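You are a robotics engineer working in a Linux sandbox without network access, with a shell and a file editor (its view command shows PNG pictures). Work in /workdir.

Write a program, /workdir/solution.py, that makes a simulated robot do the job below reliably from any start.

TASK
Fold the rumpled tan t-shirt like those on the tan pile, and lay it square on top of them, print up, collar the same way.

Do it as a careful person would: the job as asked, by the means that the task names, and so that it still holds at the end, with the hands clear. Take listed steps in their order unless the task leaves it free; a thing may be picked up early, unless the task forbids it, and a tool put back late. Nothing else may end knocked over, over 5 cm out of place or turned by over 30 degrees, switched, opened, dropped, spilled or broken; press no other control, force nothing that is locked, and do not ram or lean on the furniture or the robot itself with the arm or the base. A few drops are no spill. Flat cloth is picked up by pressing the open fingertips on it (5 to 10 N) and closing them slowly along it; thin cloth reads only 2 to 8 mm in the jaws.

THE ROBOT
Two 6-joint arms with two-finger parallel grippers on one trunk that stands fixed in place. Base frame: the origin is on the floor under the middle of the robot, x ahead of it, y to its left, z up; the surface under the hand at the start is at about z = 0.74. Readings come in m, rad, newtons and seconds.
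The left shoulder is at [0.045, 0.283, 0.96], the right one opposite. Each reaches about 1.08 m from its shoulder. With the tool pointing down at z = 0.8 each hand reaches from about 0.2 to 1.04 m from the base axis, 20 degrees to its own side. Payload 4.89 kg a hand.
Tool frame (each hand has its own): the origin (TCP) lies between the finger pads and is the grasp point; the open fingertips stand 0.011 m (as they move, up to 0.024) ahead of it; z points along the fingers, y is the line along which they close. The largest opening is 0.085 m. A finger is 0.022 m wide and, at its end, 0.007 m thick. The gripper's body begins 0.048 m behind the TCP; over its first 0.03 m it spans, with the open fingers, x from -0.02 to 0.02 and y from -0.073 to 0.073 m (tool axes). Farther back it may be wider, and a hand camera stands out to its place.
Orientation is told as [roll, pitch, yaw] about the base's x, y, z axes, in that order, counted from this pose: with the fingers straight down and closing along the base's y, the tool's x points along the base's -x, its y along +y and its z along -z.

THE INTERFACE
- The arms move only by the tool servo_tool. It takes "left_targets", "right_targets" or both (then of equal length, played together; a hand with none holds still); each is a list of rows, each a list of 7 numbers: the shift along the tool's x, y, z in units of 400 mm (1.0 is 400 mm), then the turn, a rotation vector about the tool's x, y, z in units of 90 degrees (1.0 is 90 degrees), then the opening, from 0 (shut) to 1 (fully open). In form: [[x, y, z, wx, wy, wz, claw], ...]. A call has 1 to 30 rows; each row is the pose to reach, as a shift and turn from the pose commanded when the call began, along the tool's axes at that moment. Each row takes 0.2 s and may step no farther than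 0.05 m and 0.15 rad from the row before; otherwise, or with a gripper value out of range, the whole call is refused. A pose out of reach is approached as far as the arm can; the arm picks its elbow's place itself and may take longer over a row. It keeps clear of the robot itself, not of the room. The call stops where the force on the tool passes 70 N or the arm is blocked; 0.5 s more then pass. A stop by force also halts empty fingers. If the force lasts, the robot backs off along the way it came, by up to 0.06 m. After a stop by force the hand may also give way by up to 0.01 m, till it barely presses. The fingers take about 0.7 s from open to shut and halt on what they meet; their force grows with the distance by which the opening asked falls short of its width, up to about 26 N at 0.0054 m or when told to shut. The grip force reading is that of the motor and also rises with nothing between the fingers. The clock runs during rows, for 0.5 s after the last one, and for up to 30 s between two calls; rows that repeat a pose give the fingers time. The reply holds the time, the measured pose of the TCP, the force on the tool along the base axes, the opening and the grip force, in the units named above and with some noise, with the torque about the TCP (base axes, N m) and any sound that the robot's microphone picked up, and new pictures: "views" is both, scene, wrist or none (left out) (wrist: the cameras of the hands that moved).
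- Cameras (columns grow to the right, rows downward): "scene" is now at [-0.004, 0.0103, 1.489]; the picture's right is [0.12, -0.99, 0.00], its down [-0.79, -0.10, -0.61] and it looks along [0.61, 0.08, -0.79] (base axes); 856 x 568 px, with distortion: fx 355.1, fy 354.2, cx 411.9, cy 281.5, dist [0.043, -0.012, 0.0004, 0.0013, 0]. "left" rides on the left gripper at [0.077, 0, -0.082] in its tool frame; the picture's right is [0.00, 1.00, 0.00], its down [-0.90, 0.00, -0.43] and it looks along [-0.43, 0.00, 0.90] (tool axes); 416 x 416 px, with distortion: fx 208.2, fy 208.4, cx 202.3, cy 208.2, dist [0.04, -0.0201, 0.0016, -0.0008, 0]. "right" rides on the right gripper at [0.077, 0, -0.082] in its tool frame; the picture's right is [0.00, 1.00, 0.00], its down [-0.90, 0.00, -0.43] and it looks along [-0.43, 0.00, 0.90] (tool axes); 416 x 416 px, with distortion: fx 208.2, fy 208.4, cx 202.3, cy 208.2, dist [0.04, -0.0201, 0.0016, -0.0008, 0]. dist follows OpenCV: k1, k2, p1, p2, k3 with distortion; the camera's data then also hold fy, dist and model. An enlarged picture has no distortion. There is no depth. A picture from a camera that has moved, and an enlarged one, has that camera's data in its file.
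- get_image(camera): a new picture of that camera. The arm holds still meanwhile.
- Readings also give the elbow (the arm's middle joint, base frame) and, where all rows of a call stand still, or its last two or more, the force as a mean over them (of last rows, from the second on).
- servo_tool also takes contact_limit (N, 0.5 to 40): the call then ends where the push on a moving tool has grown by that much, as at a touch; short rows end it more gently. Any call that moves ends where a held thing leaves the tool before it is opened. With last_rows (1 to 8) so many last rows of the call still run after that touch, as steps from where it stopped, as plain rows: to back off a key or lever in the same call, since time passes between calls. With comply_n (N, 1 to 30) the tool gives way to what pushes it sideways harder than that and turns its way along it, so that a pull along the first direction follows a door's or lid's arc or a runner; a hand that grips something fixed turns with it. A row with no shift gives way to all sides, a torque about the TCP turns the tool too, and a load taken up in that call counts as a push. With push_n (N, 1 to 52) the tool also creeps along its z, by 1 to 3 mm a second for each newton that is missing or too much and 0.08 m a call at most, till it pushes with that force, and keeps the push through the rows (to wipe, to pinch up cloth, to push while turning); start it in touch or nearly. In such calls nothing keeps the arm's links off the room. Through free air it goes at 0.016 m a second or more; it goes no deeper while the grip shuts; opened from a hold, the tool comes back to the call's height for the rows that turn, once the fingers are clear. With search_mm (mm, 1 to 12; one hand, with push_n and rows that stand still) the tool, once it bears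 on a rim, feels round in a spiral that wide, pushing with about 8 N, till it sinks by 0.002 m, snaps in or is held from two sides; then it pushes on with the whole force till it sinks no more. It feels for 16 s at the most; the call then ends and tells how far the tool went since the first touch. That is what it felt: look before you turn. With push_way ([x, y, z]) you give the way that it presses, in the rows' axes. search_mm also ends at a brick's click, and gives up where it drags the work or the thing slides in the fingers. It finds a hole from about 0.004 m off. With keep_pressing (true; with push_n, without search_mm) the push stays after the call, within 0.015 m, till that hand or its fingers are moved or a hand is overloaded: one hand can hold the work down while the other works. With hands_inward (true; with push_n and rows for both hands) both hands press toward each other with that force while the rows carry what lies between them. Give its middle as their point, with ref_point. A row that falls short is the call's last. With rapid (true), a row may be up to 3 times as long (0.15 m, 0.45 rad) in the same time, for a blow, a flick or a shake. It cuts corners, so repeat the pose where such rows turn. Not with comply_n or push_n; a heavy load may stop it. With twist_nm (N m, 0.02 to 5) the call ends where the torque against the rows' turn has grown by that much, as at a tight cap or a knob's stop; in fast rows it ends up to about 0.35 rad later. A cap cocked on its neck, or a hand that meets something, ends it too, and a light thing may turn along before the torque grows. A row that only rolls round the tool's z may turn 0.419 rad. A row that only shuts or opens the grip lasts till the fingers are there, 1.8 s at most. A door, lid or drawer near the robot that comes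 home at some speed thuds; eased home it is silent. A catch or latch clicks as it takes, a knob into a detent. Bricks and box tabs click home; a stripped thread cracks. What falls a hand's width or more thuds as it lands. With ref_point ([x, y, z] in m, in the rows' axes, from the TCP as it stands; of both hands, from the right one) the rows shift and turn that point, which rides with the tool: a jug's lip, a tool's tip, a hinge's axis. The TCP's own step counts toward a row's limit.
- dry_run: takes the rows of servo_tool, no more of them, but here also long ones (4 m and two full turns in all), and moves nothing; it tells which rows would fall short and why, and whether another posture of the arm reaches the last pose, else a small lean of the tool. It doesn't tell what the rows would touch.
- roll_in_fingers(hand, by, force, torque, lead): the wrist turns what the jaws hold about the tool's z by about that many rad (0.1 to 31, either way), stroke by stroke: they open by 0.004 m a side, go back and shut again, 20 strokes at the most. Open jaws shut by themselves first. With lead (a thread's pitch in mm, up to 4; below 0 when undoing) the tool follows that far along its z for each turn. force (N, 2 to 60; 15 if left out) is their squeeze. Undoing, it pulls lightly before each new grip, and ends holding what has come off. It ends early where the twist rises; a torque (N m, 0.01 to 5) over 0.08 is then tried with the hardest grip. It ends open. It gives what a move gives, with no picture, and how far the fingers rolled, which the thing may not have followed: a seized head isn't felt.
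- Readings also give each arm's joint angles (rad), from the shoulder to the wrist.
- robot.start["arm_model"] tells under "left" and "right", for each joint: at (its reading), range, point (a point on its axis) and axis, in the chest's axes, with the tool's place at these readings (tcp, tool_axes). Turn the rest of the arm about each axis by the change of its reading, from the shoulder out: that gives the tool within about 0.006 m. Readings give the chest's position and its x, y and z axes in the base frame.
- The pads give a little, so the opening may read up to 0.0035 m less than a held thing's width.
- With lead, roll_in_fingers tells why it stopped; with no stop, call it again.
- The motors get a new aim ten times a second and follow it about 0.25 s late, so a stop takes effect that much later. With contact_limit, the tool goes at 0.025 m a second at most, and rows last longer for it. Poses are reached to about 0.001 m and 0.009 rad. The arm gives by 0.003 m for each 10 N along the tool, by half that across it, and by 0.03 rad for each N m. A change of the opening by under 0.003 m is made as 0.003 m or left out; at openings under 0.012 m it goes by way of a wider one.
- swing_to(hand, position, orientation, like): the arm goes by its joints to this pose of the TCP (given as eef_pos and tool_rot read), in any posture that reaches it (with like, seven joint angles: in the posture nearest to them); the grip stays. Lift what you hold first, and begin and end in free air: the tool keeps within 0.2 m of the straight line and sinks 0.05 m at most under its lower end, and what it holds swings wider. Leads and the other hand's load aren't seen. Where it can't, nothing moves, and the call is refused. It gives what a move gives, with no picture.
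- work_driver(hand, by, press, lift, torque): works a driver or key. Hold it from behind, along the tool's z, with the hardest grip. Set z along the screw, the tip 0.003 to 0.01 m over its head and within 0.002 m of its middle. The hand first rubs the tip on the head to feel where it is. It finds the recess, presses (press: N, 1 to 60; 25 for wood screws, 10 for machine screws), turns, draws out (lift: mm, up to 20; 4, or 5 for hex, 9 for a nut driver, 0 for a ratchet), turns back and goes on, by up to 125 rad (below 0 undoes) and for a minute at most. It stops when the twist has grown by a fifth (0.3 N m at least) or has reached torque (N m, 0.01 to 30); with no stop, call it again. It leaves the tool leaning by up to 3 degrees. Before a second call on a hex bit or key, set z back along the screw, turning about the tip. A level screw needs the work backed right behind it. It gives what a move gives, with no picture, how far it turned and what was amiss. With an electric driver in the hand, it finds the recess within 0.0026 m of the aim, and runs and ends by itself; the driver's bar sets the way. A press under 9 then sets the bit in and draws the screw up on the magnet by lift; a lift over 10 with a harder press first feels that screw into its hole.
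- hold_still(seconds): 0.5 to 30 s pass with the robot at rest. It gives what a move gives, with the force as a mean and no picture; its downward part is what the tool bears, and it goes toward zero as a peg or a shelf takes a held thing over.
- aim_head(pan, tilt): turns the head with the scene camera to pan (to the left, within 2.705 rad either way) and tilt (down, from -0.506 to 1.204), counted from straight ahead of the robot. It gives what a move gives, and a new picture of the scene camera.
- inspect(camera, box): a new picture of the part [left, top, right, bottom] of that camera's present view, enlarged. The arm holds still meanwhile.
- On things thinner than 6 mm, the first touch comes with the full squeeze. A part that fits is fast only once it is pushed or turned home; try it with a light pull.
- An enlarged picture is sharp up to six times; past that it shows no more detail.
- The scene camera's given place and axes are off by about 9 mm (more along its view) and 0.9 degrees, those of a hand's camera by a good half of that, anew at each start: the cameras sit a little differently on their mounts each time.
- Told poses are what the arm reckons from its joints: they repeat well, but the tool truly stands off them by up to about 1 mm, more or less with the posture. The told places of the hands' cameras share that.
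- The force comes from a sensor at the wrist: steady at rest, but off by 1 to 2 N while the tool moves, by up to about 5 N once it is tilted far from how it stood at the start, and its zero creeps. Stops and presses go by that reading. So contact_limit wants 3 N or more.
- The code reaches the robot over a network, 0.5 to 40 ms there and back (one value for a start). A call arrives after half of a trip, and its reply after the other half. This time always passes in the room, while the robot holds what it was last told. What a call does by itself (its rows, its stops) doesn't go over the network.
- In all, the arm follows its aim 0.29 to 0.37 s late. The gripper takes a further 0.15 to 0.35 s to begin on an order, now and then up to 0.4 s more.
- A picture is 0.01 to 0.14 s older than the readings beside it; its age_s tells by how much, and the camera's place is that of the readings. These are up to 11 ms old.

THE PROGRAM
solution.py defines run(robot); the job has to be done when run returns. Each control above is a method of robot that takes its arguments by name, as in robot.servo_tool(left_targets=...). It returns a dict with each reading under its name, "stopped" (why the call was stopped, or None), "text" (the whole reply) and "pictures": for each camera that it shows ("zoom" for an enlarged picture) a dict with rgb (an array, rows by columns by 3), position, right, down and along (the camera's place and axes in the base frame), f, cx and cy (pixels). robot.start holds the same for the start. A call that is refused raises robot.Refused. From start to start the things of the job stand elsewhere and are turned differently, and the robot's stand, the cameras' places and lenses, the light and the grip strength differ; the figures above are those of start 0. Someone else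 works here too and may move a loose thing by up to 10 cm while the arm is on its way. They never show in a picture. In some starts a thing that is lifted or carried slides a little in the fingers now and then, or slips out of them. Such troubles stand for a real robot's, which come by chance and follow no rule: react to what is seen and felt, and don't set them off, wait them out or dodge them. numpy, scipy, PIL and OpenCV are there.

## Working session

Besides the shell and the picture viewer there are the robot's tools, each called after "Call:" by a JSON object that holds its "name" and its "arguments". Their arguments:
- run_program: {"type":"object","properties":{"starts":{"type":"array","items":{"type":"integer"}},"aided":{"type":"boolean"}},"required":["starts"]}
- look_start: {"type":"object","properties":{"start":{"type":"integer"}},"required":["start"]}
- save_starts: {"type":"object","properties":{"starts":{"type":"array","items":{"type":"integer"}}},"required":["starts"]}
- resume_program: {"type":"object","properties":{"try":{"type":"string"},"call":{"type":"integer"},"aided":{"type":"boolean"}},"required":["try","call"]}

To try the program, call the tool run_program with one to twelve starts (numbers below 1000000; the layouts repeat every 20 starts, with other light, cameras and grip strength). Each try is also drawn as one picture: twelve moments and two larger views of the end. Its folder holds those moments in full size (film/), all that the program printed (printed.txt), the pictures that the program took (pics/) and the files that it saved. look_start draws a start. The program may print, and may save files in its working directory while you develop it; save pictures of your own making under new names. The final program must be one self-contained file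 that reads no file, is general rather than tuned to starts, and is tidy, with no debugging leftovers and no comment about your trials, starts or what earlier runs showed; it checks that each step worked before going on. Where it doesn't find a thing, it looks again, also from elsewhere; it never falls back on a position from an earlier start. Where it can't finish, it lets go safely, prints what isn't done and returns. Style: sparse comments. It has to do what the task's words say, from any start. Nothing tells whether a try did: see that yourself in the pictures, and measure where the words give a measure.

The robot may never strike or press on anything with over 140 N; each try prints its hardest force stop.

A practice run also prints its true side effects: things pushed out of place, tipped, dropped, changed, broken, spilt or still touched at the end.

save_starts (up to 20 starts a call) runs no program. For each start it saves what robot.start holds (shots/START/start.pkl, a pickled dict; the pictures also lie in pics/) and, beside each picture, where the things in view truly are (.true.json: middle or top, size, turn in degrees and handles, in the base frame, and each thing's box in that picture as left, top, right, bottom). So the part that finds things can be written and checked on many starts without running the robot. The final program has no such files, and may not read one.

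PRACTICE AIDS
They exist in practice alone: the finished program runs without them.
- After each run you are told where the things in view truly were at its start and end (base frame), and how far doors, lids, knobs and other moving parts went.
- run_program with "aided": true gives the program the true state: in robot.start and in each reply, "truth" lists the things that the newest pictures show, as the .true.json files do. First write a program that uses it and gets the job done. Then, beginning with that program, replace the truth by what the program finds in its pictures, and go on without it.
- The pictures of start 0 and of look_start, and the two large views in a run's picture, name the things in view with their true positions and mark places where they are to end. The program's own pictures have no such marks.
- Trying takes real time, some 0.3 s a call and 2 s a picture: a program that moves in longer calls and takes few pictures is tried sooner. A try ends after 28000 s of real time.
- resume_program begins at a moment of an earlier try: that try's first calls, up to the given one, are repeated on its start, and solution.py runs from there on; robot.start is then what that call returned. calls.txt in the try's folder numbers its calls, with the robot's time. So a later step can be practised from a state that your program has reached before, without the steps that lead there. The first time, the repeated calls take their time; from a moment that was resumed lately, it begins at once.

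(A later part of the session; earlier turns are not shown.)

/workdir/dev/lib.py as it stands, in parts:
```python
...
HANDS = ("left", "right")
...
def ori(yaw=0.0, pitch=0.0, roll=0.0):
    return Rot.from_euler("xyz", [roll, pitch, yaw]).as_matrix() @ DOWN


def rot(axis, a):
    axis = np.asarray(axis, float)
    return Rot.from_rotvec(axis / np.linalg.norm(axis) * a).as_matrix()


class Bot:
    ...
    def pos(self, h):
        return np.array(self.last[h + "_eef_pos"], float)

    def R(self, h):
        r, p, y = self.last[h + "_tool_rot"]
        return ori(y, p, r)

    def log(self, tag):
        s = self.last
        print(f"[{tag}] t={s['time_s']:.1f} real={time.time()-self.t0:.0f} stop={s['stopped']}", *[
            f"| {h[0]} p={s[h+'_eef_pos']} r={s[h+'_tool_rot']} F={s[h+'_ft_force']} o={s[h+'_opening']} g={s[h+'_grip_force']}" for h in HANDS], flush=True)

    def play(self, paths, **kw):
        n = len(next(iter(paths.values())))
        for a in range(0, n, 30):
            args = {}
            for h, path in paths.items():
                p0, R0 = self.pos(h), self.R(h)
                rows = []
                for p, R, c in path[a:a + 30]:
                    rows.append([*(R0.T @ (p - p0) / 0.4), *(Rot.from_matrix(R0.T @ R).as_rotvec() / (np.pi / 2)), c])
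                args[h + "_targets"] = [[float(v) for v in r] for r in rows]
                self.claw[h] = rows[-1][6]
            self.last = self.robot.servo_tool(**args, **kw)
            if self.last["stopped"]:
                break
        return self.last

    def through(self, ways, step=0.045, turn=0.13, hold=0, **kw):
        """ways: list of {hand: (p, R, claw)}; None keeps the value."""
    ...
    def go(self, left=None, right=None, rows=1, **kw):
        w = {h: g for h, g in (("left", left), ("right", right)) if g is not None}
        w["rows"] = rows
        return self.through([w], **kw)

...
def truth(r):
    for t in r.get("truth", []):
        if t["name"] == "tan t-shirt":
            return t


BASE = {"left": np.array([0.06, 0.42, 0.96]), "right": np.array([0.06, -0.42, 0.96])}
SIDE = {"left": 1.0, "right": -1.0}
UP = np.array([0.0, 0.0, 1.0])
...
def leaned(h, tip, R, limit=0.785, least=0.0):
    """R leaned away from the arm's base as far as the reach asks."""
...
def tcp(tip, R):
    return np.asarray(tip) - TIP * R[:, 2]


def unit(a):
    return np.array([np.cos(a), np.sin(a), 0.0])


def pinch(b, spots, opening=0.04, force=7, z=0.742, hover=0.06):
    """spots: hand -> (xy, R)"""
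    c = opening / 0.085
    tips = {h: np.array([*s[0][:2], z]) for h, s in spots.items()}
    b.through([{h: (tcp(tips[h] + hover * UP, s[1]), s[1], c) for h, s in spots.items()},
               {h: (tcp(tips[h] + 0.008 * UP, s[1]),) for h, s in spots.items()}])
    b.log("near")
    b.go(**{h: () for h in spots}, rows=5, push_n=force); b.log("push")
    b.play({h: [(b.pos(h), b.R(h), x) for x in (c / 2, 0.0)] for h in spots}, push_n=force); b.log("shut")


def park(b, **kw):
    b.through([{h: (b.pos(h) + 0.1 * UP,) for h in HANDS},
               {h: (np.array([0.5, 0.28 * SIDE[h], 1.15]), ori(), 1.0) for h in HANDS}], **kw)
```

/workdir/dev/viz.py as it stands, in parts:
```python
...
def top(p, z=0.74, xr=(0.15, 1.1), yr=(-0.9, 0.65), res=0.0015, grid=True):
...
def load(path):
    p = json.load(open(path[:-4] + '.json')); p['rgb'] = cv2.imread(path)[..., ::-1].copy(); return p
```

View /workdir/runs/003_start0/film.png

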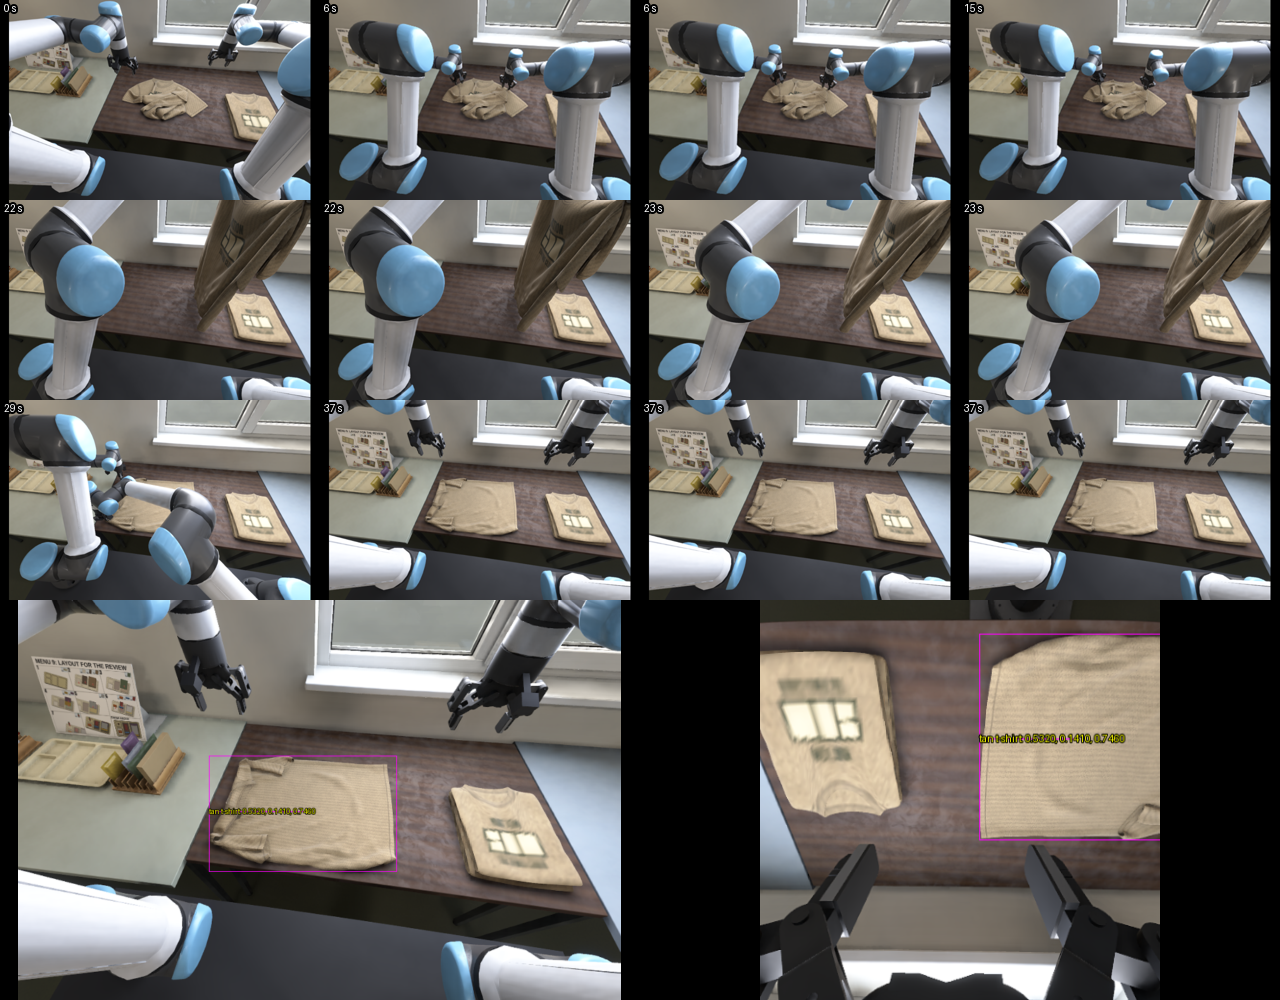

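View /workdir/pics/t.png

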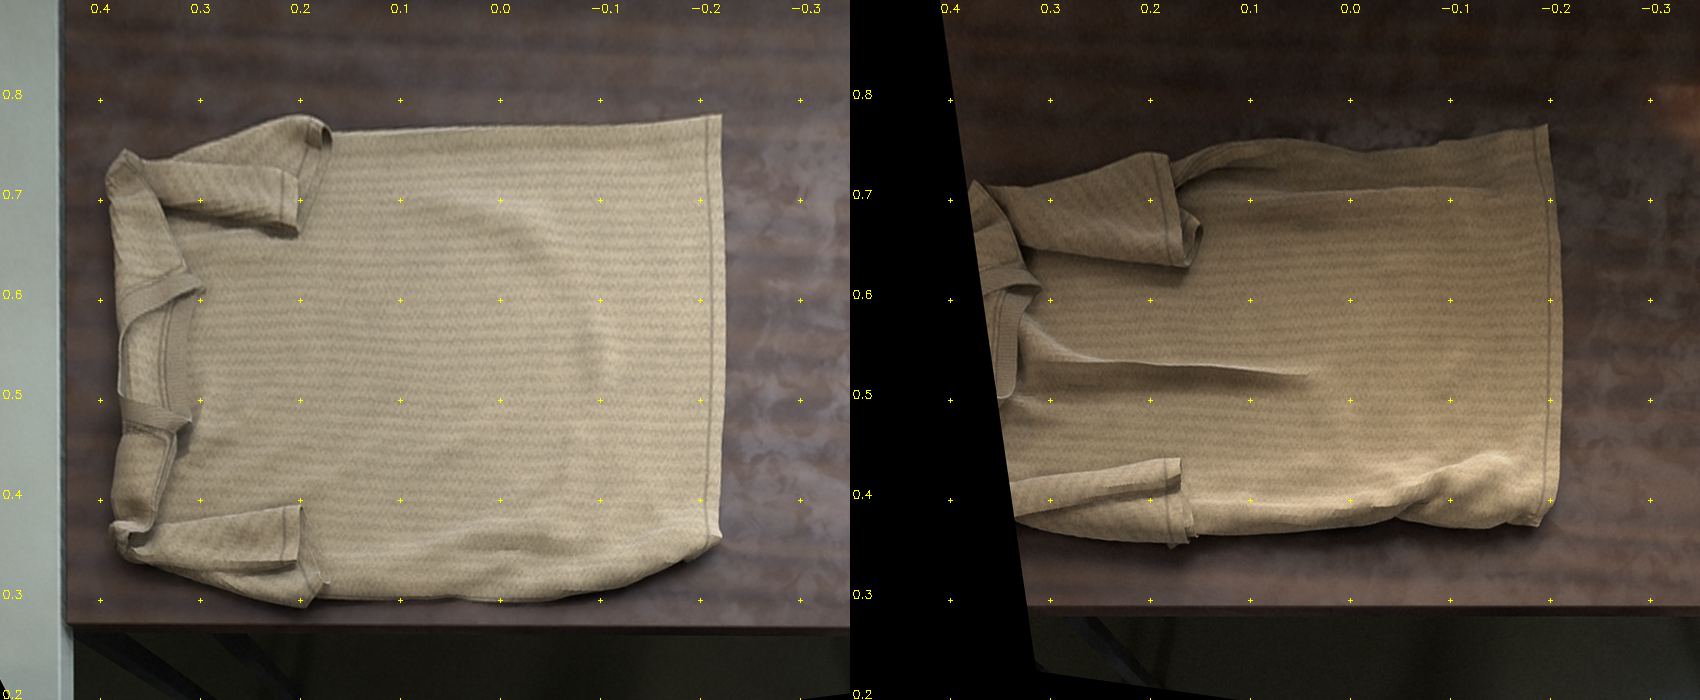

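```bash
cd /workdir
python3 - <<'E'
import re
s=open('/workdir/dev/lib.py').read()
s=s[:s.index('def unit(a):')]
a=s.index('    def log('); b=s.index('    def play(')
s=s[:a]+'''    def log(self, tag):
        s = self.last
        with open("log.txt", "a") as f:
            print(f"[{tag}] t={s['time_s']:.1f} real={time.time()-self.t0:.0f} stop={(s['stopped'] or '')[:70]}", *[
                f"| {h[0]} p={s[h+'_eef_pos']} F={s[h+'_ft_force']} o={s[h+'_opening']} g={s[h+'_grip_force']}" for h in HANDS], file=f)
            t = truth(s)
            if t:
                print("     own", t["own_corners"], "neck", t["neck"], "top", t["top_z"], "open", t["lies_open"], file=f)

'''+s[b:]
s+='''def unit(a):
    return np.array([np.cos(a), np.sin(a), 0.0])


def V(*a):
    return np.array(a, float)


def pinch(b, spots, opening=0.04, force=6, z=0.742, hover=0.06, mode=1, rows=8):
    """spots: hand -> (xy, R)"""
    c = opening / 0.085
    tips = {h: np.array([*s[0][:2], z]) for h, s in spots.items()}
    b.through([{h: (tcp(tips[h] + hover * UP, s[1]), s[1], c) for h, s in spots.items()},
               {h: (tcp(tips[h] + 0.008 * UP, s[1]),) for h, s in spots.items()}])
    b.go(**{h: () for h in spots}, rows=5, push_n=force); b.log("push")
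    if mode == 0:
        b.play({h: [(b.pos(h), b.R(h), 0.0)] for h in spots}, push_n=force); b.log("shut")
        b.play({h: [(b.pos(h), b.R(h), 0.0)] * 2 for h in spots}); b.log("shut2")
    else:
        cs = list(np.linspace(c, 0.16, rows)[1:]) + [0.0]
        b.play({h: [(b.pos(h) + UP * 0.002 * (1 - (x / c) ** 2), b.R(h), x) for x in cs] for h in spots}); b.log("shut")


def park(b, **kw):
    b.through([{h: (b.pos(h) + 0.1 * UP,) for h in HANDS},
               {h: (np.array([0.5, 0.28 * SIDE[h], 1.15]), ori(), 1.0) for h in HANDS}], **kw)


def carry_rows(keys, rel, limit=0.785):
    """keys: (centre, heading, half span, tilt, step). The left hand is to the left of the heading."""
    out = {h: [] for h in HANDS}
    def pose(k):
        w = {}
        for h in HANDS:
            across = unit(k[3] + np.pi / 2)
            tip = k[:3] + SIDE[h] * k[4] * across
            Q = leaned(h, tip, rot(across, -k[5]) @ ori(k[3] + rel[h]), limit)
            w[h] = (tcp(tip, Q), Q)
        return w
    flat = [np.array([*k[0], *k[1:4]], float) for k in keys]
    for k0, k1, key in zip(flat, flat[1:], keys[1:]):
        step = key[4] if len(key) > 4 else 0.045
        ts = np.linspace(0, 1, 13)
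        ps = [pose(k0 + t * (k1 - k0)) for t in ts]
        cost = [max(max(np.linalg.norm(q[h][0] - p[h][0]) / step, Rot.from_matrix(p[h][1].T @ q[h][1]).magnitude() / (0.125 if step < 0.05 else 0.4)) for h in HANDS) + 1e-6 for p, q in zip(ps, ps[1:])]
        cum = np.r_[0, np.cumsum(cost)]
        n = int(np.ceil(cum[-1]))
        for x in np.arange(1, n + 1) / n * cum[-1]:
            i = min(np.searchsorted(cum, x) - 1, len(cost) - 1); f = (x - cum[i]) / cost[i]
            for h in HANDS:
                (p0, R0), (p1, R1) = ps[i][h], ps[i + 1][h]
                out[h].append((p0 + f * (p1 - p0), R0 @ Rot.from_rotvec(f * Rot.from_matrix(R0.T @ R1).as_rotvec()).as_matrix(), 0.0))
    return out


def carry(b, keys, rel, limit=0.785, **kw):
    return b.play(carry_rows(keys, rel, limit), **kw)


def release(b, c=0.35, **kw):
    b.go(left=(None, None, c), right=(None, None, c))
    b.go(*[(b.pos(h) - 0.03 * b.R(h)[:, 2] + 0.05 * UP,) for h in HANDS])


def look(b, tag):
    b.go(*[(np.array([0.5, 0.28 * SIDE[h], 1.15]), ori(), 0.5) for h in HANDS])
    b.last = b.robot.inspect(camera="scene", box=b.box) if False else b.last
    r = b.robot.inspect(camera="scene", box=b.box)
    if "truth" in r:
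        b.last["truth"] = r["truth"]
    b.log(tag)
    p = dict(r["pictures"]["zoom"])
    import pickle
    pickle.dump(p, open(f"look_{tag}.pkl", "wb"))
    return p
'''
open('/workdir/dev/lib.py','w').write(s)
E
cat > dev/kin.py <<'E'
from lib import *
def links(h, p, R):
    w5 = p - 0.242 * R[:, 2]; w = w5 - BASE[h]
    r = max(np.hypot(w[0], w[1]), 0.14)
    a = np.arctan2(w[1], w[0]) + SIDE[h] * np.arcsin(0.134 / r)
    lat = np.array([-np.sin(a), np.cos(a), 0.0]); d = unit(a)
    n = np.cross(R[:, 2], lat); n /= np.linalg.norm(n)
    w4 = w5 - 0.1 * n; q = w4 - BASE[h]; x, z = q @ d, q[2]; D = min(np.hypot(x, z), 0.8169)
    al = np.arctan2(z, x) + np.arccos((0.425**2 + D*D - 0.392**2) / (2*0.425*D))
    e = BASE[h] + 0.425 * (np.cos(al) * d + np.sin(al) * UP); inn = -SIDE[h] * lat
    caps = [(BASE[h] + .137*inn, e + .137*inn, .06), (e + .17*inn, e - .03*inn, .062), (e + .007*inn, w4 - .127*inn, .045), (w4 - .17*inn, w4, .045), (w4 - .05*n, w5, .045), (w5 - .05*R[:,2], p - .06*R[:,2], .045),
            (p - .07*R[:,2] + .05*R[:,1], p - .07*R[:,2] - .05*R[:,1], .025), (p - .082*R[:,2] + .077*R[:,0], p - .082*R[:,2], .022)]
    q6 = np.arctan2(-R[:,0] @ np.cross(n, R[:,2]), -R[:,0] @ n)
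    return caps, np.hypot(x, z), q6, np.arccos(R[:,2] @ lat)
def clear(A, B):
    t = np.linspace(0, 1, 10)[:, None]; best = (9, 0, 0)
    for i, (a, b, r) in enumerate(A):
        for j, (c, d, s) in enumerate(B):
            best = min(best, (np.linalg.norm((a + t*(b-a))[:, None] - (c + t*(d-c))[None], axis=-1).min() - r - s, i, j))
    return best
def check(rows, every=3):
    n = len(rows['left'])
    for k in list(range(0, n, every)) + [n-1]:
        L = {h: links(h, *rows[h][k][:2]) for h in HANDS}
        c = clear(L['left'][0], L['right'][0])
        print(k, *[f"{h[0]} {rows[h][k][0].round(2)} lean {np.degrees(np.arccos(-rows[h][k][1][2,2])):.0f} st {L[h][1]:.3f} q6 {L[h][2]:.2f} q5 {L[h][3]:.2f}|" for h in HANDS], f"clear {c[0]:.3f} {c[1:]}")
E
cd dev; python3 -c "
from kin import *
H=-np.pi/2
for dx,dy in ((0,0),(0.1,0.1)):
  keys=[(V(.72,.04,.745),0,.13,0),(V(.6,0.05,1.1),0,.125,0.3),(V(.54+dx,.2,1.43),-.8,.125,0.5),(V(.54+dx,.36+dy,1.43),H,.125,0.5),(V(.54+dx,.33+dy,1.35),H,.125,0.5),(V(.54+dx,-.22+dy,.80),H,.125,0.3),(V(.54+dx,-.30+dy,.752),H,.125,0.2)]
  check(carry_rows(keys,{'left':0,'right':0}),4)
"
```

```text
0 l [0.71 0.17 0.81] lean 2 st 0.578 q6 0.18 q5 1.56| r [ 0.71 -0.09  0.81] lean 2 st 0.612 q6 -0.29 q5 1.58| clear 0.109 (6, 6)
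4 l [0.65 0.17 0.96] lean 10 st 0.539 q6 0.20 q5 1.54| r [ 0.65 -0.08  0.96] lean 10 st 0.579 q6 -0.34 q5 1.63| clear 0.104 (6, 6)
8 l [0.59 0.18 1.12] lean 17 st 0.548 q6 0.22 q5 1.50| r [ 0.59 -0.08  1.12] lean 17 st 0.591 q6 -0.39 q5 1.69| clear 0.100 (6, 6)
12 l [0.61 0.23 1.26] lean 22 st 0.614 q6 -0.26 q5 1.67| r [ 0.53 -0.    1.26] lean 22 st 0.687 q6 -0.92 q5 1.88| clear 0.100 (6, 6)
16 l [0.62 0.27 1.37] lean 26 st 0.699 q6 -0.66 q5 1.86| r [0.47 0.07 1.37] lean 28 st 0.781 q6 -1.41 q5 2.01| clear 0.112 (6, 6)
20 l [0.62 0.29 1.45] lean 29 st 0.768 q6 -0.93 q5 1.98| r [0.44 0.11 1.45] lean 38 st 0.784 q6 -1.75 q5 2.06| clear 0.152 (6, 6)
24 l [0.64 0.33 1.45] lean 33 st 0.781 q6 -1.37 q5 2.11| r [0.41 0.2  1.45] lean 43 st 0.783 q6 -2.16 q5 1.96| clear 0.107 (1, 6)
28 l [0.66 0.36 1.45] lean 36 st 0.785 q6 -1.81 q5 2.19| r [0.4  0.3  1.44] lean 51 st 0.781 q6 -2.52 q5 1.78| clear 0.049 (1, 6)
32 l [0.66 0.35 1.4 ] lean 32 st 0.782 q6 -1.96 q5 2.13| r [0.4  0.33 1.39] lean 46 st 0.782 q6 -2.67 q5 1.69| clear 0.016 (1, 6)
36 l [0.66 0.27 1.3 ] lean 27 st 0.746 q6 -1.74 q5 2.04| r [0.41 0.25 1.3 ] lean 23 st 0.780 q6 -2.59 q5 1.74| clear 0.037 (1, 6)
40 l [0.66 0.18 1.21] lean 25 st 0.688 q6 -1.56 q5 2.01| r [0.41 0.17 1.21] lean 15 st 0.784 q6 -2.53 q5 1.80| clear 0.053 (4, 5)
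44 l [0.66 0.06 1.09] lean 23 st 0.648 q6 -1.35 q5 1.96| r [0.42 0.06 1.09] lean 23 st 0.686 q6 -2.43 q5 1.84| clear 0.019 (4, 4)
48 l [ 0.66 -0.06  0.97] lean 20 st 0.652 q6 -1.15 q5 1.90| r [ 0.42 -0.06  0.97] lean 20 st 0.525 q6 -2.26 q5 1.85| clear 0.038 (4, 4)
52 l [ 0.66 -0.18  0.85] lean 18 st 0.702 q6 -1.00 q5 1.83| r [ 0.42 -0.18  0.85] lean 18 st 0.379 q6 -2.02 q5 1.85| clear 0.058 (4, 4)
56 l [ 0.66 -0.29  0.77] lean 13 st 0.782 q6 -0.88 q5 1.73| r [ 0.42 -0.3   0.77] lean 11 st 0.277 q6 -1.68 q5 1.77| clear 0.076 (4, 5)
56 l [ 0.66 -0.29  0.77] lean 13 st 0.782 q6 -0.88 q5 1.73| r [ 0.42 -0.3   0.77] lean 11 st 0.277 q6 -1.68 q5 1.77| clear 0.076 (4, 5)
0 l [0.71 0.17 0.81] lean 2 st 0.578 q6 0.18 q5 1.56| r [ 0.71 -0.09  0.81] lean 2 st 0.612 q6 -0.29 q5 1.58| clear 0.109 (6, 6)
4 l [0.65 0.17 0.96] lean 10 st 0.539 q6 0.20 q5 1.54| r [ 0.65 -0.08  0.96] lean 10 st 0.579 q6 -0.34 q5 1.63| clear 0.104 (6, 6)
8 l [0.59 0.18 1.12] lean 17 st 0.548 q6 0.22 q5 1.50| r [ 0.59 -0.08  1.12] lean 17 st 0.591 q6 -0.39 q5 1.69| clear 0.100 (6, 6)
12 l [0.65 0.24 1.26] lean 22 st 0.646 q6 -0.29 q5 1.69| r [0.57 0.   1.26] lean 22 st 0.714 q6 -0.91 q5 1.88| clear 0.100 (6, 6)
16 l [0.7  0.27 1.38] lean 26 st 0.745 q6 -0.66 q5 1.86| r [0.55 0.07 1.37] lean 31 st 0.784 q6 -1.34 q5 2.00| clear 0.121 (6, 6)
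20 l [0.72 0.3  1.45] lean 36 st 0.782 q6 -0.90 q5 2.03| r [0.53 0.11 1.45] lean 45 st 0.783 q6 -1.62 q5 2.06| clear 0.151 (4, 7)
24 l [0.74 0.36 1.45] lean 40 st 0.784 q6 -1.31 q5 2.17| r [0.51 0.22 1.44] lean 53 st 0.782 q6 -2.02 q5 2.00| clear 0.116 (4, 7)
28 l [0.75 0.41 1.45] lean 44 st 0.781 q6 -1.68 q5 2.26| r [0.5  0.32 1.44] lean 65 st 0.782 q6 -2.34 q5 1.88| clear 0.090 (1, 6)
32 l [0.75 0.45 1.45] lean 45 st 0.783 q6 -2.00 q5 2.29| r [0.5  0.4  1.43] lean 82 st 0.793 q6 -2.60 q5 1.75| clear 0.025 (1, 3)
36 l [0.76 0.44 1.37] lean 36 st 0.784 q6 -2.06 q5 2.18| r [0.5  0.41 1.36] lean 69 st 0.783 q6 -2.66 q5 1.70| clear 0.021 (1, 4)
40 l [0.76 0.37 1.29] lean 29 st 0.782 q6 -1.90 q5 2.08| r [0.5  0.34 1.29] lean 43 st 0.782 q6 -2.58 q5 1.74| clear 0.029 (1, 6)
44 l [0.76 0.27 1.2 ] lean 25 st 0.754 q6 -1.70 q5 2.00| r [0.51 0.26 1.2 ] lean 20 st 0.783 q6 -2.50 q5 1.78| clear 0.045 (1, 4)
48 l [0.76 0.17 1.1 ] lean 23 st 0.708 q6 -1.53 q5 1.97| r [0.51 0.16 1.1 ] lean 19 st 0.784 q6 -2.42 q5 1.83| clear 0.030 (4, 5)
52 l [0.76 0.04 0.98] lean 20 st 0.693 q6 -1.34 q5 1.92| r [0.52 0.04 0.98] lean 20 st 0.657 q6 -2.29 q5 1.84| clear 0.020 (4, 4)
56 l [ 0.76 -0.08  0.85] lean 18 st 0.723 q6 -1.17 q5 1.86| r [ 0.52 -0.08  0.85] lean 18 st 0.519 q6 -2.11 q5 1.84| clear 0.036 (4, 4)
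60 l [ 0.76 -0.19  0.77] lean 14 st 0.781 q6 -1.03 q5 1.76| r [ 0.52 -0.2   0.77] lean 11 st 0.417 q6 -1.86 q5 1.76| clear 0.051 (4, 5)
60 l [ 0.76 -0.19  0.77] lean 14 st 0.781 q6 -1.03 q5 1.76| r [ 0.52 -0.2   0.77] lean 11 st 0.417 q6 -1.86 q5 1.76| clear 0.051 (4, 5)
```

```bash
cd /workdir; python3 - <<'E'
s=open('dev/lib.py').read()
s=s.replace("def carry_rows(keys, rel, limit=0.785):","def carry_rows(keys, rel, limit=0.785, splay=None):")
s=s.replace("Q = leaned(h, tip, rot(across, -k[5]) @ ori(k[3] + rel[h]), limit)","near = max(0.0, -SIDE[h] * across[0]) ** 2 * min(1.0, (tip[2] - 0.742) / 0.1) * (k[4] < 0.2)\n            Q = leaned(h, tip, rot(V(0, 1, 0), -0.4 * near) @ rot(across, -k[5]) @ ori(k[3] + rel[h]), limit)")
s=s.replace("    b.last = b.robot.inspect(camera=\"scene\", box=b.box) if False else b.last\n","")
s+='''

def view_box(pic):
    P = np.array([[x, y, 0.74] for x in (0.25, 0.98) for y in (-0.45, 0.5)]) - pic["position"]
    u = pic["cx"] + pic["f"] * (P @ pic["right"]) / (P @ pic["along"]); v = pic["cy"] + pic["f"] * (P @ pic["down"]) / (P @ pic["along"])
    return [int(max(u.min(), 0)), int(max(v.min(), 0)), int(min(u.max(), 855)), int(min(v.max(), 567))]
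'''
open('dev/lib.py','w').write(s)
E
cat > dev/e3.py <<'E'

def run(robot):
    b = Bot(robot)
    var, mode, rows, zr, extra = {0.5077: ("X", 1, 8, 0.275, 0.02), 0.6649: ("X", 0, 8, 0.275, 0.05), 0.5792: ("M", 1, 5, 0.26, 0.02),
                                  0.5861: ("Y", 1, 8, 0, 0), 0.5961: ("M", 1, 12, 0.29, 0.02)}[robot.start["left_eef_pos"][0]]
    t = truth(robot.start)
    b.box = view_box(robot.aim_head(pan=0, tilt=0.92)["pictures"]["scene"])
    neck = np.array(t["neck"]); a, c = np.array(t["own_corners"][2]), np.array(t["own_corners"][3])
    yaw = np.arctan2(-(c - a)[0], (c - a)[1]) - 0.045
    T = 0.742
    pk = dict(mode=mode, rows=rows)

    def take(c, head, s, rel, **kw):
        pinch(b, {h: (c + SIDE[h] * s * unit(head + np.pi / 2), ori(head + rel[h])) for h in HANDS}, **pk, **kw)

    def at(p, z):
        return V(p[0], p[1], T + z)

    # G1
    c0 = neck - 0.035 * unit(yaw); rel = {"left": 0.5, "right": -0.5}
    take(c0, yaw, 0.13, rel)
    H = np.radians(-55); e = unit(H); C1 = V(0.74, -0.20, T); s = 0.122
    carry(b, [(at(c0, 0.002), yaw, 0.13, 0), (at(c0, 0.08), yaw, s, 0.15), (V(0.58, 0.1, 1.1), -0.2, s, 0.4), (at(C1 - 0.60 * e, 0.68), H, s, 0.5)], rel); b.log("hang")
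    carry(b, [(at(C1 - 0.60 * e, 0.68), H, s, 0.5), (at(C1 - 0.57 * e, 0.62), H, s, 0.5), (at(C1 - 0.06 * e, 0.06), H, s, 0.4), (at(C1, 0.012), H, s, 0.2)], rel); b.log("laid")
    release(b); look(b, "1")
    # G2
    O = C1 + 0.052 * e; H2 = H + np.pi / 2; s = 0.2965
    c = O - 0.3585 * e + 0.132 * unit(H2); rel = {"left": -np.pi / 2, "right": -np.pi / 2}
    take(c, H2, s, rel)
    H3 = np.radians(12); f = unit(H3)
    M = V(0.60, 0.03, T) if var != "Y" else V(0.52, 0.03, T)
    K = lambda x, z, step=0.045: (at(M + x * f, z), H3, s + 0.004, 0, step)
    keys = [(at(c, 0.002), H2, s, 0), (at(c, 0.1), H2, s + 0.004, 0)]
    if var == "Y":
        keys += [K(0.2, 0.4), K(0.32, 0.50)]
        carry(b, keys, rel, views="scene"); b.log("hang2")
        carry(b, [keys[-1], K(0.30, 0.46), K(-0.08, 0.06), K(-0.13, 0.012, 0.03)], rel); b.log("laid2")
    else:
        sr = -0.155
        keys += [K(sr + extra + 0.50 - zr, 0.50)]
        carry(b, keys, rel, views="scene"); b.log("hang2")
        carry(b, [keys[-1], K(sr, zr, 0.03)], rel, views="scene"); b.log("turn2")
        carry(b, [K(sr, zr), K(sr + 0.01, zr - 0.03, 0.03), K(0.08, 0.04, 0.03), K(0.13, 0.012, 0.03)], rel); b.log("laid2")
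    release(b); look(b, "2")
    H = H3 - np.pi / 2; e = unit(H); O = M + 0.3585 * e
    if var == "Y":
        own = np.array(truth(b.last)["own_corners"])
        hem = max(own[:2], key=lambda p: p @ f); sl = max(own[2:], key=lambda p: p @ f)
        g = {"left": hem - 0.022 * f + 0.016 * e, "right": sl - 0.025 * f - 0.008 * e}
        R = {"left": ori(H3 - np.pi / 2), "right": ori(H3 - np.pi / 4)}
        pinch(b, {h: (g[h], R[h]) for h in HANDS}, **pk)
        r = {h: (g[h] - M) @ f - 0.138 for h in HANDS}
        b.play({h: [(tcp(at(g[h] - r[h] * (1 - np.cos(a)) * f, 0.015 * a / np.pi + 0.85 * r[h] * np.sin(a)), R[h]), R[h], 0) for a in np.linspace(0, np.pi, 19)[1:]] for h in HANDS}); b.log("fold")
        release(b); look(b, "2b")
    if var in "XY":
        rel = {"left": 0.3, "right": -0.3}; s = 0.122
        c = O - 0.068 * e
        take(c, H, s, rel)
        s2 = s - 0.008
        if var == "Y":
            d = c - 0.585 * e
            carry(b, [(at(c, 0.002), H, s, 0), (at(c - 0.08 * e, 0.13), H, s2, 0), (at((c + d) / 2, 0.26), H, s2, 0), (at(d + 0.08 * e, 0.13), H, s2, 0.2), (at(d, 0.025), H, s2, 0.2)], rel); b.log("half")
            release(b); look(b, "3")
            return
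        N = V(0.40, -0.08, T); K = lambda x, z, tilt=0.4, step=0.045: (at(N + x * unit(0), z), 0, s2, tilt, step)
        keys = [(at(c, 0.002), H, s, 0), (at(c - 0.04 * e, 0.1), H, s2, 0.15), (at(c - 0.2 * e, 0.4), H / 2, s2, 0.4), K(0.36, 0.66, 0.6)]
        carry(b, keys, rel, views="scene"); b.log("hang3")
        carry(b, [keys[-1], K(0.33, 0.61, 0.6), K(0.0, 0.30)], rel, views="scene"); b.log("turn3")
        carry(b, [K(0, 0.30), K(0.01, 0.27), K(0.25, 0.06), K(0.30, 0.025, 0.3, 0.03)], rel); b.log("laid3")
        release(b); look(b, "3")
    else:
        rel = {"left": np.pi / 2, "right": np.pi / 2}; s = 0.125
        c = O - 0.36 * e
        take(c, H, s, rel)
        N = V(0.40, -0.08, T); K = lambda x, z, tilt=0.0, step=0.045: (at(N + x * unit(0), z), 0, s, tilt, step)
        keys = [(at(c, 0.002), H, s, 0), (at(c, 0.2), H, s, 0), (at(c, 0.38), H, s, 0), K(0.40, 0.39)]
        carry(b, keys, rel, views="scene"); b.log("hang3")
        carry(b, [keys[-1], K(0.37, 0.33), K(0.05, 0.06, 0.5), K(0.0, 0.02, 0.6, 0.03)], rel); b.log("laid3")
        release(b); look(b, "3")
E
cat dev/lib.py dev/e3.py > solution.py
cat > dev/fake.py <<'E'
import sys, pickle, json, os, numpy as np, importlib.util
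sys.path.insert(0, '/workdir/dev')
from scipy.spatial.transform import Rotation as Rot
import kin
class Fake:
    Refused = RuntimeError
    def __init__(self, n):
        self.start = pickle.load(open(f'/workdir/shots/{n}/start.pkl', 'rb'))
        self.start['truth'] = json.load(open(f'/workdir/shots/{n}/pics/000_scene.true.json'))['things']
        self.s = dict(self.start); self.n = 0
        self.P = {h: (np.array(self.s[h+'_eef_pos']), kin.ori()) for h in kin.HANDS}
    def servo_tool(self, **k):
        self.n += 1; rows = {}
        for h in kin.HANDS:
            t = k.get(h + '_targets')
            if t:
                p, R = self.P[h]; rows[h] = [(p + R @ np.array(r[:3]) * .4, R @ Rot.from_rotvec(np.array(r[3:6]) * np.pi / 2).as_matrix()) for r in t]
                m = 3 if k.get('rapid') else 1
                for a, b in zip([(p, R)] + rows[h], rows[h]):
                    if np.linalg.norm(a[0]-b[0]) > .05*m or Rot.from_matrix(a[1].T @ b[1]).magnitude() > .15*m: print('  STEP', self.n, h, np.linalg.norm(a[0]-b[0]), Rot.from_matrix(a[1].T @ b[1]).magnitude())
                n = len(t)
        worst = (9,); st = q6 = 0
        for i in range(n):
            for h in rows: self.P[h] = rows[h][i]
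            L = {h: kin.links(h, *self.P[h]) for h in kin.HANDS}
            worst = min(worst, kin.clear(L['left'][0], L['right'][0]) + (i,)); st = max(st, *[L[h][1] for h in L]); q6 = max(q6, *[abs(L[h][2]) for h in L])
        if worst[0] < 0.04 or st > 0.80 or q6 > 2.9: print(f'  call {self.n} clear {worst[0]:.3f} {worst[1:]} stretch {st:.3f} q6 {q6:.2f}', *[self.P[h][0].round(2) for h in kin.HANDS])
        self.s = dict(self.s); self.s['time_s'] += n * .2 + .5
        for h in kin.HANDS:
            p, R = self.P[h]
            if k.get('push_n') and h in rows and p[2] > .77: p = p - np.array([0, 0, .008]); self.P[h] = (p, R)
            self.s[h+'_eef_pos'] = list(p); self.s[h+'_tool_rot'] = list(Rot.from_matrix(R @ kin.DOWN).as_euler('xyz'))
        return self.s
    def aim_head(self, **k): return self.s
    def inspect(self, **k): return {'pictures': {'zoom': {}}}
if __name__ == '__main__':
    spec = importlib.util.spec_from_file_location('sol', '/workdir/solution.py'); m = importlib.util.module_from_spec(spec); spec.loader.exec_module(m)
    os.makedirs('/tmp/fake', exist_ok=True); os.chdir('/tmp/fake')
    for n in sys.argv[1:]:
        print('start', n); f = Fake(int(n)); m.run(f); print('  time', round(f.s['time_s']), 'calls', f.n)
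E
python3 dev/fake.py 0 2 3
```

```text
start 0
  call 4 clear 0.036 (1, 6, 23) stretch 0.785 q6 2.87 [0.49 0.37 1.44] [0.28 0.22 1.44]
  call 18 clear 0.087 (4, 4, 15) stretch 0.866 q6 1.67 [ 0.78 -0.23  0.77] [ 0.54 -0.28  0.77]
  call 19 clear 0.087 (4, 4, 0) stretch 0.861 q6 1.67 [ 0.78 -0.23  0.77] [ 0.54 -0.28  0.77]
  call 20 clear 0.087 (4, 4, 0) stretch 0.861 q6 1.67 [ 0.78 -0.23  0.77] [ 0.54 -0.28  0.77]
  STEP 21 left 0.028629858598147307 0.2711552353292063
  time 65 calls 26
start 2
  call 4 clear 0.036 (1, 6, 22) stretch 0.785 q6 2.87 [0.49 0.37 1.44] [0.28 0.22 1.44]
  time 60 calls 25
start 3
  call 4 clear 0.036 (1, 6, 23) stretch 0.785 q6 2.87 [0.49 0.37 1.44] [0.28 0.22 1.44]
  call 17 clear -0.083 (3, 4, 9) stretch 0.644 q6 1.51 [ 0.53 -0.11  0.77] [0.39 0.25 0.77]
  call 18 clear -0.047 (2, 3, 0) stretch 0.637 q6 1.51 [ 0.53 -0.11  0.77] [0.39 0.25 0.77]
  call 19 clear -0.046 (2, 3, 7) stretch 0.637 q6 1.51 [ 0.53 -0.11  0.77] [0.39 0.25 0.77]
  call 20 clear -0.067 (2, 2, 17) stretch 0.970 q6 1.51 [ 0.84 -0.04  0.78] [0.82 0.34 0.78]
  call 21 clear -0.067 (2, 2, 0) stretch 0.970 q6 1.24 [ 0.84 -0.04  0.78] [0.82 0.34 0.78]
  call 22 clear -0.068 (2, 2, 1) stretch 0.978 q6 1.24 [ 0.84 -0.04  0.86] [0.82 0.34 0.86]
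  call 23 clear -0.086 (4, 3, 4) stretch 0.942 q6 1.19 [0.5  0.28 1.15] [ 0.5  -0.28  1.15]
  call 24 clear 0.093 (6, 6, 13) stretch 0.808 q6 1.68 [ 0.7  -0.23  0.77] [ 0.46 -0.28  0.77]
  call 25 clear 0.094 (4, 4, 0) stretch 0.803 q6 1.68 [ 0.7  -0.23  0.77] [ 0.46 -0.28  0.77]
  call 26 clear 0.094 (4, 4, 0) stretch 0.803 q6 1.68 [ 0.7  -0.23  0.77] [ 0.46 -0.28  0.77]
  call 27 clear 0.006 (0, 5, 16) stretch 0.782 q6 2.82 [0.57 0.35 0.79] [0.34 0.3  0.79]
  call 28 clear 0.012 (4, 5, 0) stretch 0.700 q6 2.77 [0.57 0.35 0.79] [0.34 0.3  0.79]
  call 29 clear 0.014 (4, 5, 0) stretch 0.717 q6 2.78 [0.57 0.35 0.87] [0.34 0.3  0.87]
  call 30 clear 0.012 (4, 5, 0) stretch 0.683 q6 2.62 [0.5  0.28 1.15] [ 0.5  -0.28  1.15]
  time 75 calls 30
```

```bash
cd /workdir; sed -i 's/H3 = np.radians(12)/H3 = np.radians(0)/; s/M = V(0.60, 0.03, T) if var != "Y" else V(0.52, 0.03, T)/M = V(0.53, 0.05, T) if var != "Y" else V(0.50, 0.04, T)/' dev/e3.py; cat dev/lib.py dev/e3.py > solution.py; python3 dev/fake.py 0 2
```

```text
start 0
  call 4 clear 0.036 (1, 6, 23) stretch 0.785 q6 2.87 [0.49 0.37 1.44] [0.28 0.22 1.44]
  time 65 calls 26
start 2
  call 4 clear 0.036 (1, 6, 22) stretch 0.785 q6 2.87 [0.49 0.37 1.44] [0.28 0.22 1.44]
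  call 18 clear 0.032 (4, 4, 12) stretch 0.597 q6 0.71 [0.66 0.05 0.77] [0.4  0.05 0.77]
  call 19 clear 0.032 (4, 4, 0) stretch 0.589 q6 0.71 [0.66 0.05 0.77] [0.4  0.05 0.77]
  call 20 clear 0.032 (4, 4, 0) stretch 0.589 q6 0.71 [0.66 0.05 0.77] [0.4  0.05 0.77]
  time 61 calls 25
```

Call:
{"name": "run_program", "arguments": {"starts": [0,1,2,3,4], "aided": true}}

```text
start 0: the program ran to its end; ended at 88 s after 30 calls; force stops 0; side effects: none; picture: runs/004_start0/film.png
truly, at the start (base frame, m): tan t-shirt middle [0.564, 0.019, 0.751], its own corners (two of the hem, then the upper outer ends) [[0.628, -0.031, 0.764], [0.432, 0.141, 0.764], [0.579, -0.287, 0.741], [0.553, 0.323, 0.741]], the middle of its top edge [0.775, 0.041, 0.742], 46% lying open; folded tan t-shirt middle [0.516, -0.563, 0.769], turned -89.0 degrees; folded tan t-shirt middle [0.522, -0.558, 0.749], turned -91.0 degrees
truly, at the end (base frame, m): tan t-shirt middle [0.588, -0.071, 0.759], its own corners (two of the hem, then the upper outer ends) [[0.747, 0.064, 0.742], [0.728, -0.178, 0.742], [0.499, -0.259, 0.771], [0.551, 0.025, 0.751]], the middle of its top edge [0.726, -0.064, 0.768], 30% lying open

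start 1: the program ran to its end; ended at 87 s after 33 calls; force stops 0; side effects: none; picture: runs/004_start1/film.png
truly, at the start (base frame, m): tan t-shirt middle [0.557, 0.055, 0.751], its own corners (two of the hem, then the upper outer ends) [[0.625, 0.011, 0.764], [0.414, 0.164, 0.764], [0.6, -0.248, 0.741], [0.518, 0.357, 0.741]], the middle of its top edge [0.765, 0.098, 0.742], 46% lying open; folded tan t-shirt middle [0.516, -0.563, 0.769], turned -89.0 degrees; folded tan t-shirt middle [0.522, -0.558, 0.749], turned -91.0 degrees; stew carton middle [0.624, 0.659, 0.809], turned -91.0 degrees; heater sleeve middle [0.624, 0.706, 0.806], turned -91.0 degrees
truly, at the end (base frame, m): tan t-shirt middle [0.594, 0.024, 0.774], its own corners (two of the hem, then the upper outer ends) [[0.766, 0.029, 0.745], [0.677, 0.094, 0.742], [0.685, 0.093, 0.776], [0.58, 0.013, 0.782]], the middle of its top edge [0.617, 0.041, 0.77], 15% lying open

start 2: the program ran to its end; ended at 106 s after 29 calls; force stops 0; side effects: none; picture: runs/004_start2/film.png
truly, at the start (base frame, m): tan t-shirt middle [0.482, 0.017, 0.751], its own corners (two of the hem, then the upper outer ends) [[0.555, -0.017, 0.764], [0.324, 0.105, 0.764], [0.567, -0.277, 0.741], [0.401, 0.311, 0.741]], the middle of its top edge [0.682, 0.088, 0.742], 46% lying open; folded tan t-shirt middle [0.516, -0.563, 0.769], turned -89.0 degrees; folded tan t-shirt middle [0.522, -0.558, 0.749], turned -91.0 degrees; stew carton middle [0.624, 0.659, 0.809], turned -91.0 degrees
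truly, at the end (base frame, m): tan t-shirt middle [0.616, -0.177, 0.767], its own corners (two of the hem, then the upper outer ends) [[0.69, -0.093, 0.742], [0.693, -0.095, 0.754], [0.716, -0.18, 0.741], [0.682, -0.241, 0.757]], the middle of its top edge [0.691, -0.279, 0.742], 22% lying open

start 3: the program ran to its end; ended at 108 s after 35 calls; force stops 0; side effects: none; picture: runs/004_start3/film.png
truly, at the start (base frame, m): tan t-shirt middle [0.474, -0.05, 0.751], its own corners (two of the hem, then the upper outer ends) [[0.545, -0.09, 0.764], [0.324, 0.049, 0.764], [0.537, -0.35, 0.741], [0.415, 0.248, 0.741]], the middle of its top edge [0.679, 0.005, 0.742], 46% lying open; folded tan t-shirt middle [0.516, -0.563, 0.769], turned -89.0 degrees; folded tan t-shirt middle [0.522, -0.558, 0.749], turned -91.0 degrees
truly, at the end (base frame, m): tan t-shirt middle [0.556, 0.252, 0.761], its own corners (two of the hem, then the upper outer ends) [[0.43, 0.043, 0.742], [0.549, 0.022, 0.742], [0.488, 0.34, 0.797], [0.521, 0.263, 0.778]], the middle of its top edge [0.466, 0.27, 0.758], 27% lying open

start 4: the program ran to its end; ended at 100 s after 29 calls; force stops 0; side effects: none; picture: runs/004_start4/film.png
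truly, at the start (base frame, m): tan t-shirt middle [0.53, -0.01, 0.751], its own corners (two of the hem, then the upper outer ends) [[0.602, -0.046, 0.764], [0.375, 0.082, 0.763], [0.607, -0.306, 0.741], [0.456, 0.285, 0.741]], the middle of its top edge [0.732, 0.056, 0.742], 46% lying open; folded tan t-shirt middle [0.516, -0.563, 0.769], turned -89.0 degrees; folded tan t-shirt middle [0.522, -0.558, 0.749], turned -91.0 degrees
truly, at the end (base frame, m): tan t-shirt middle [0.623, -0.206, 0.763], its own corners (two of the hem, then the upper outer ends) [[0.601, -0.211, 0.744], [0.718, -0.247, 0.746], [0.794, -0.164, 0.741], [0.715, -0.214, 0.77]], the middle of its top edge [0.759, -0.284, 0.742], 24% lying open
```

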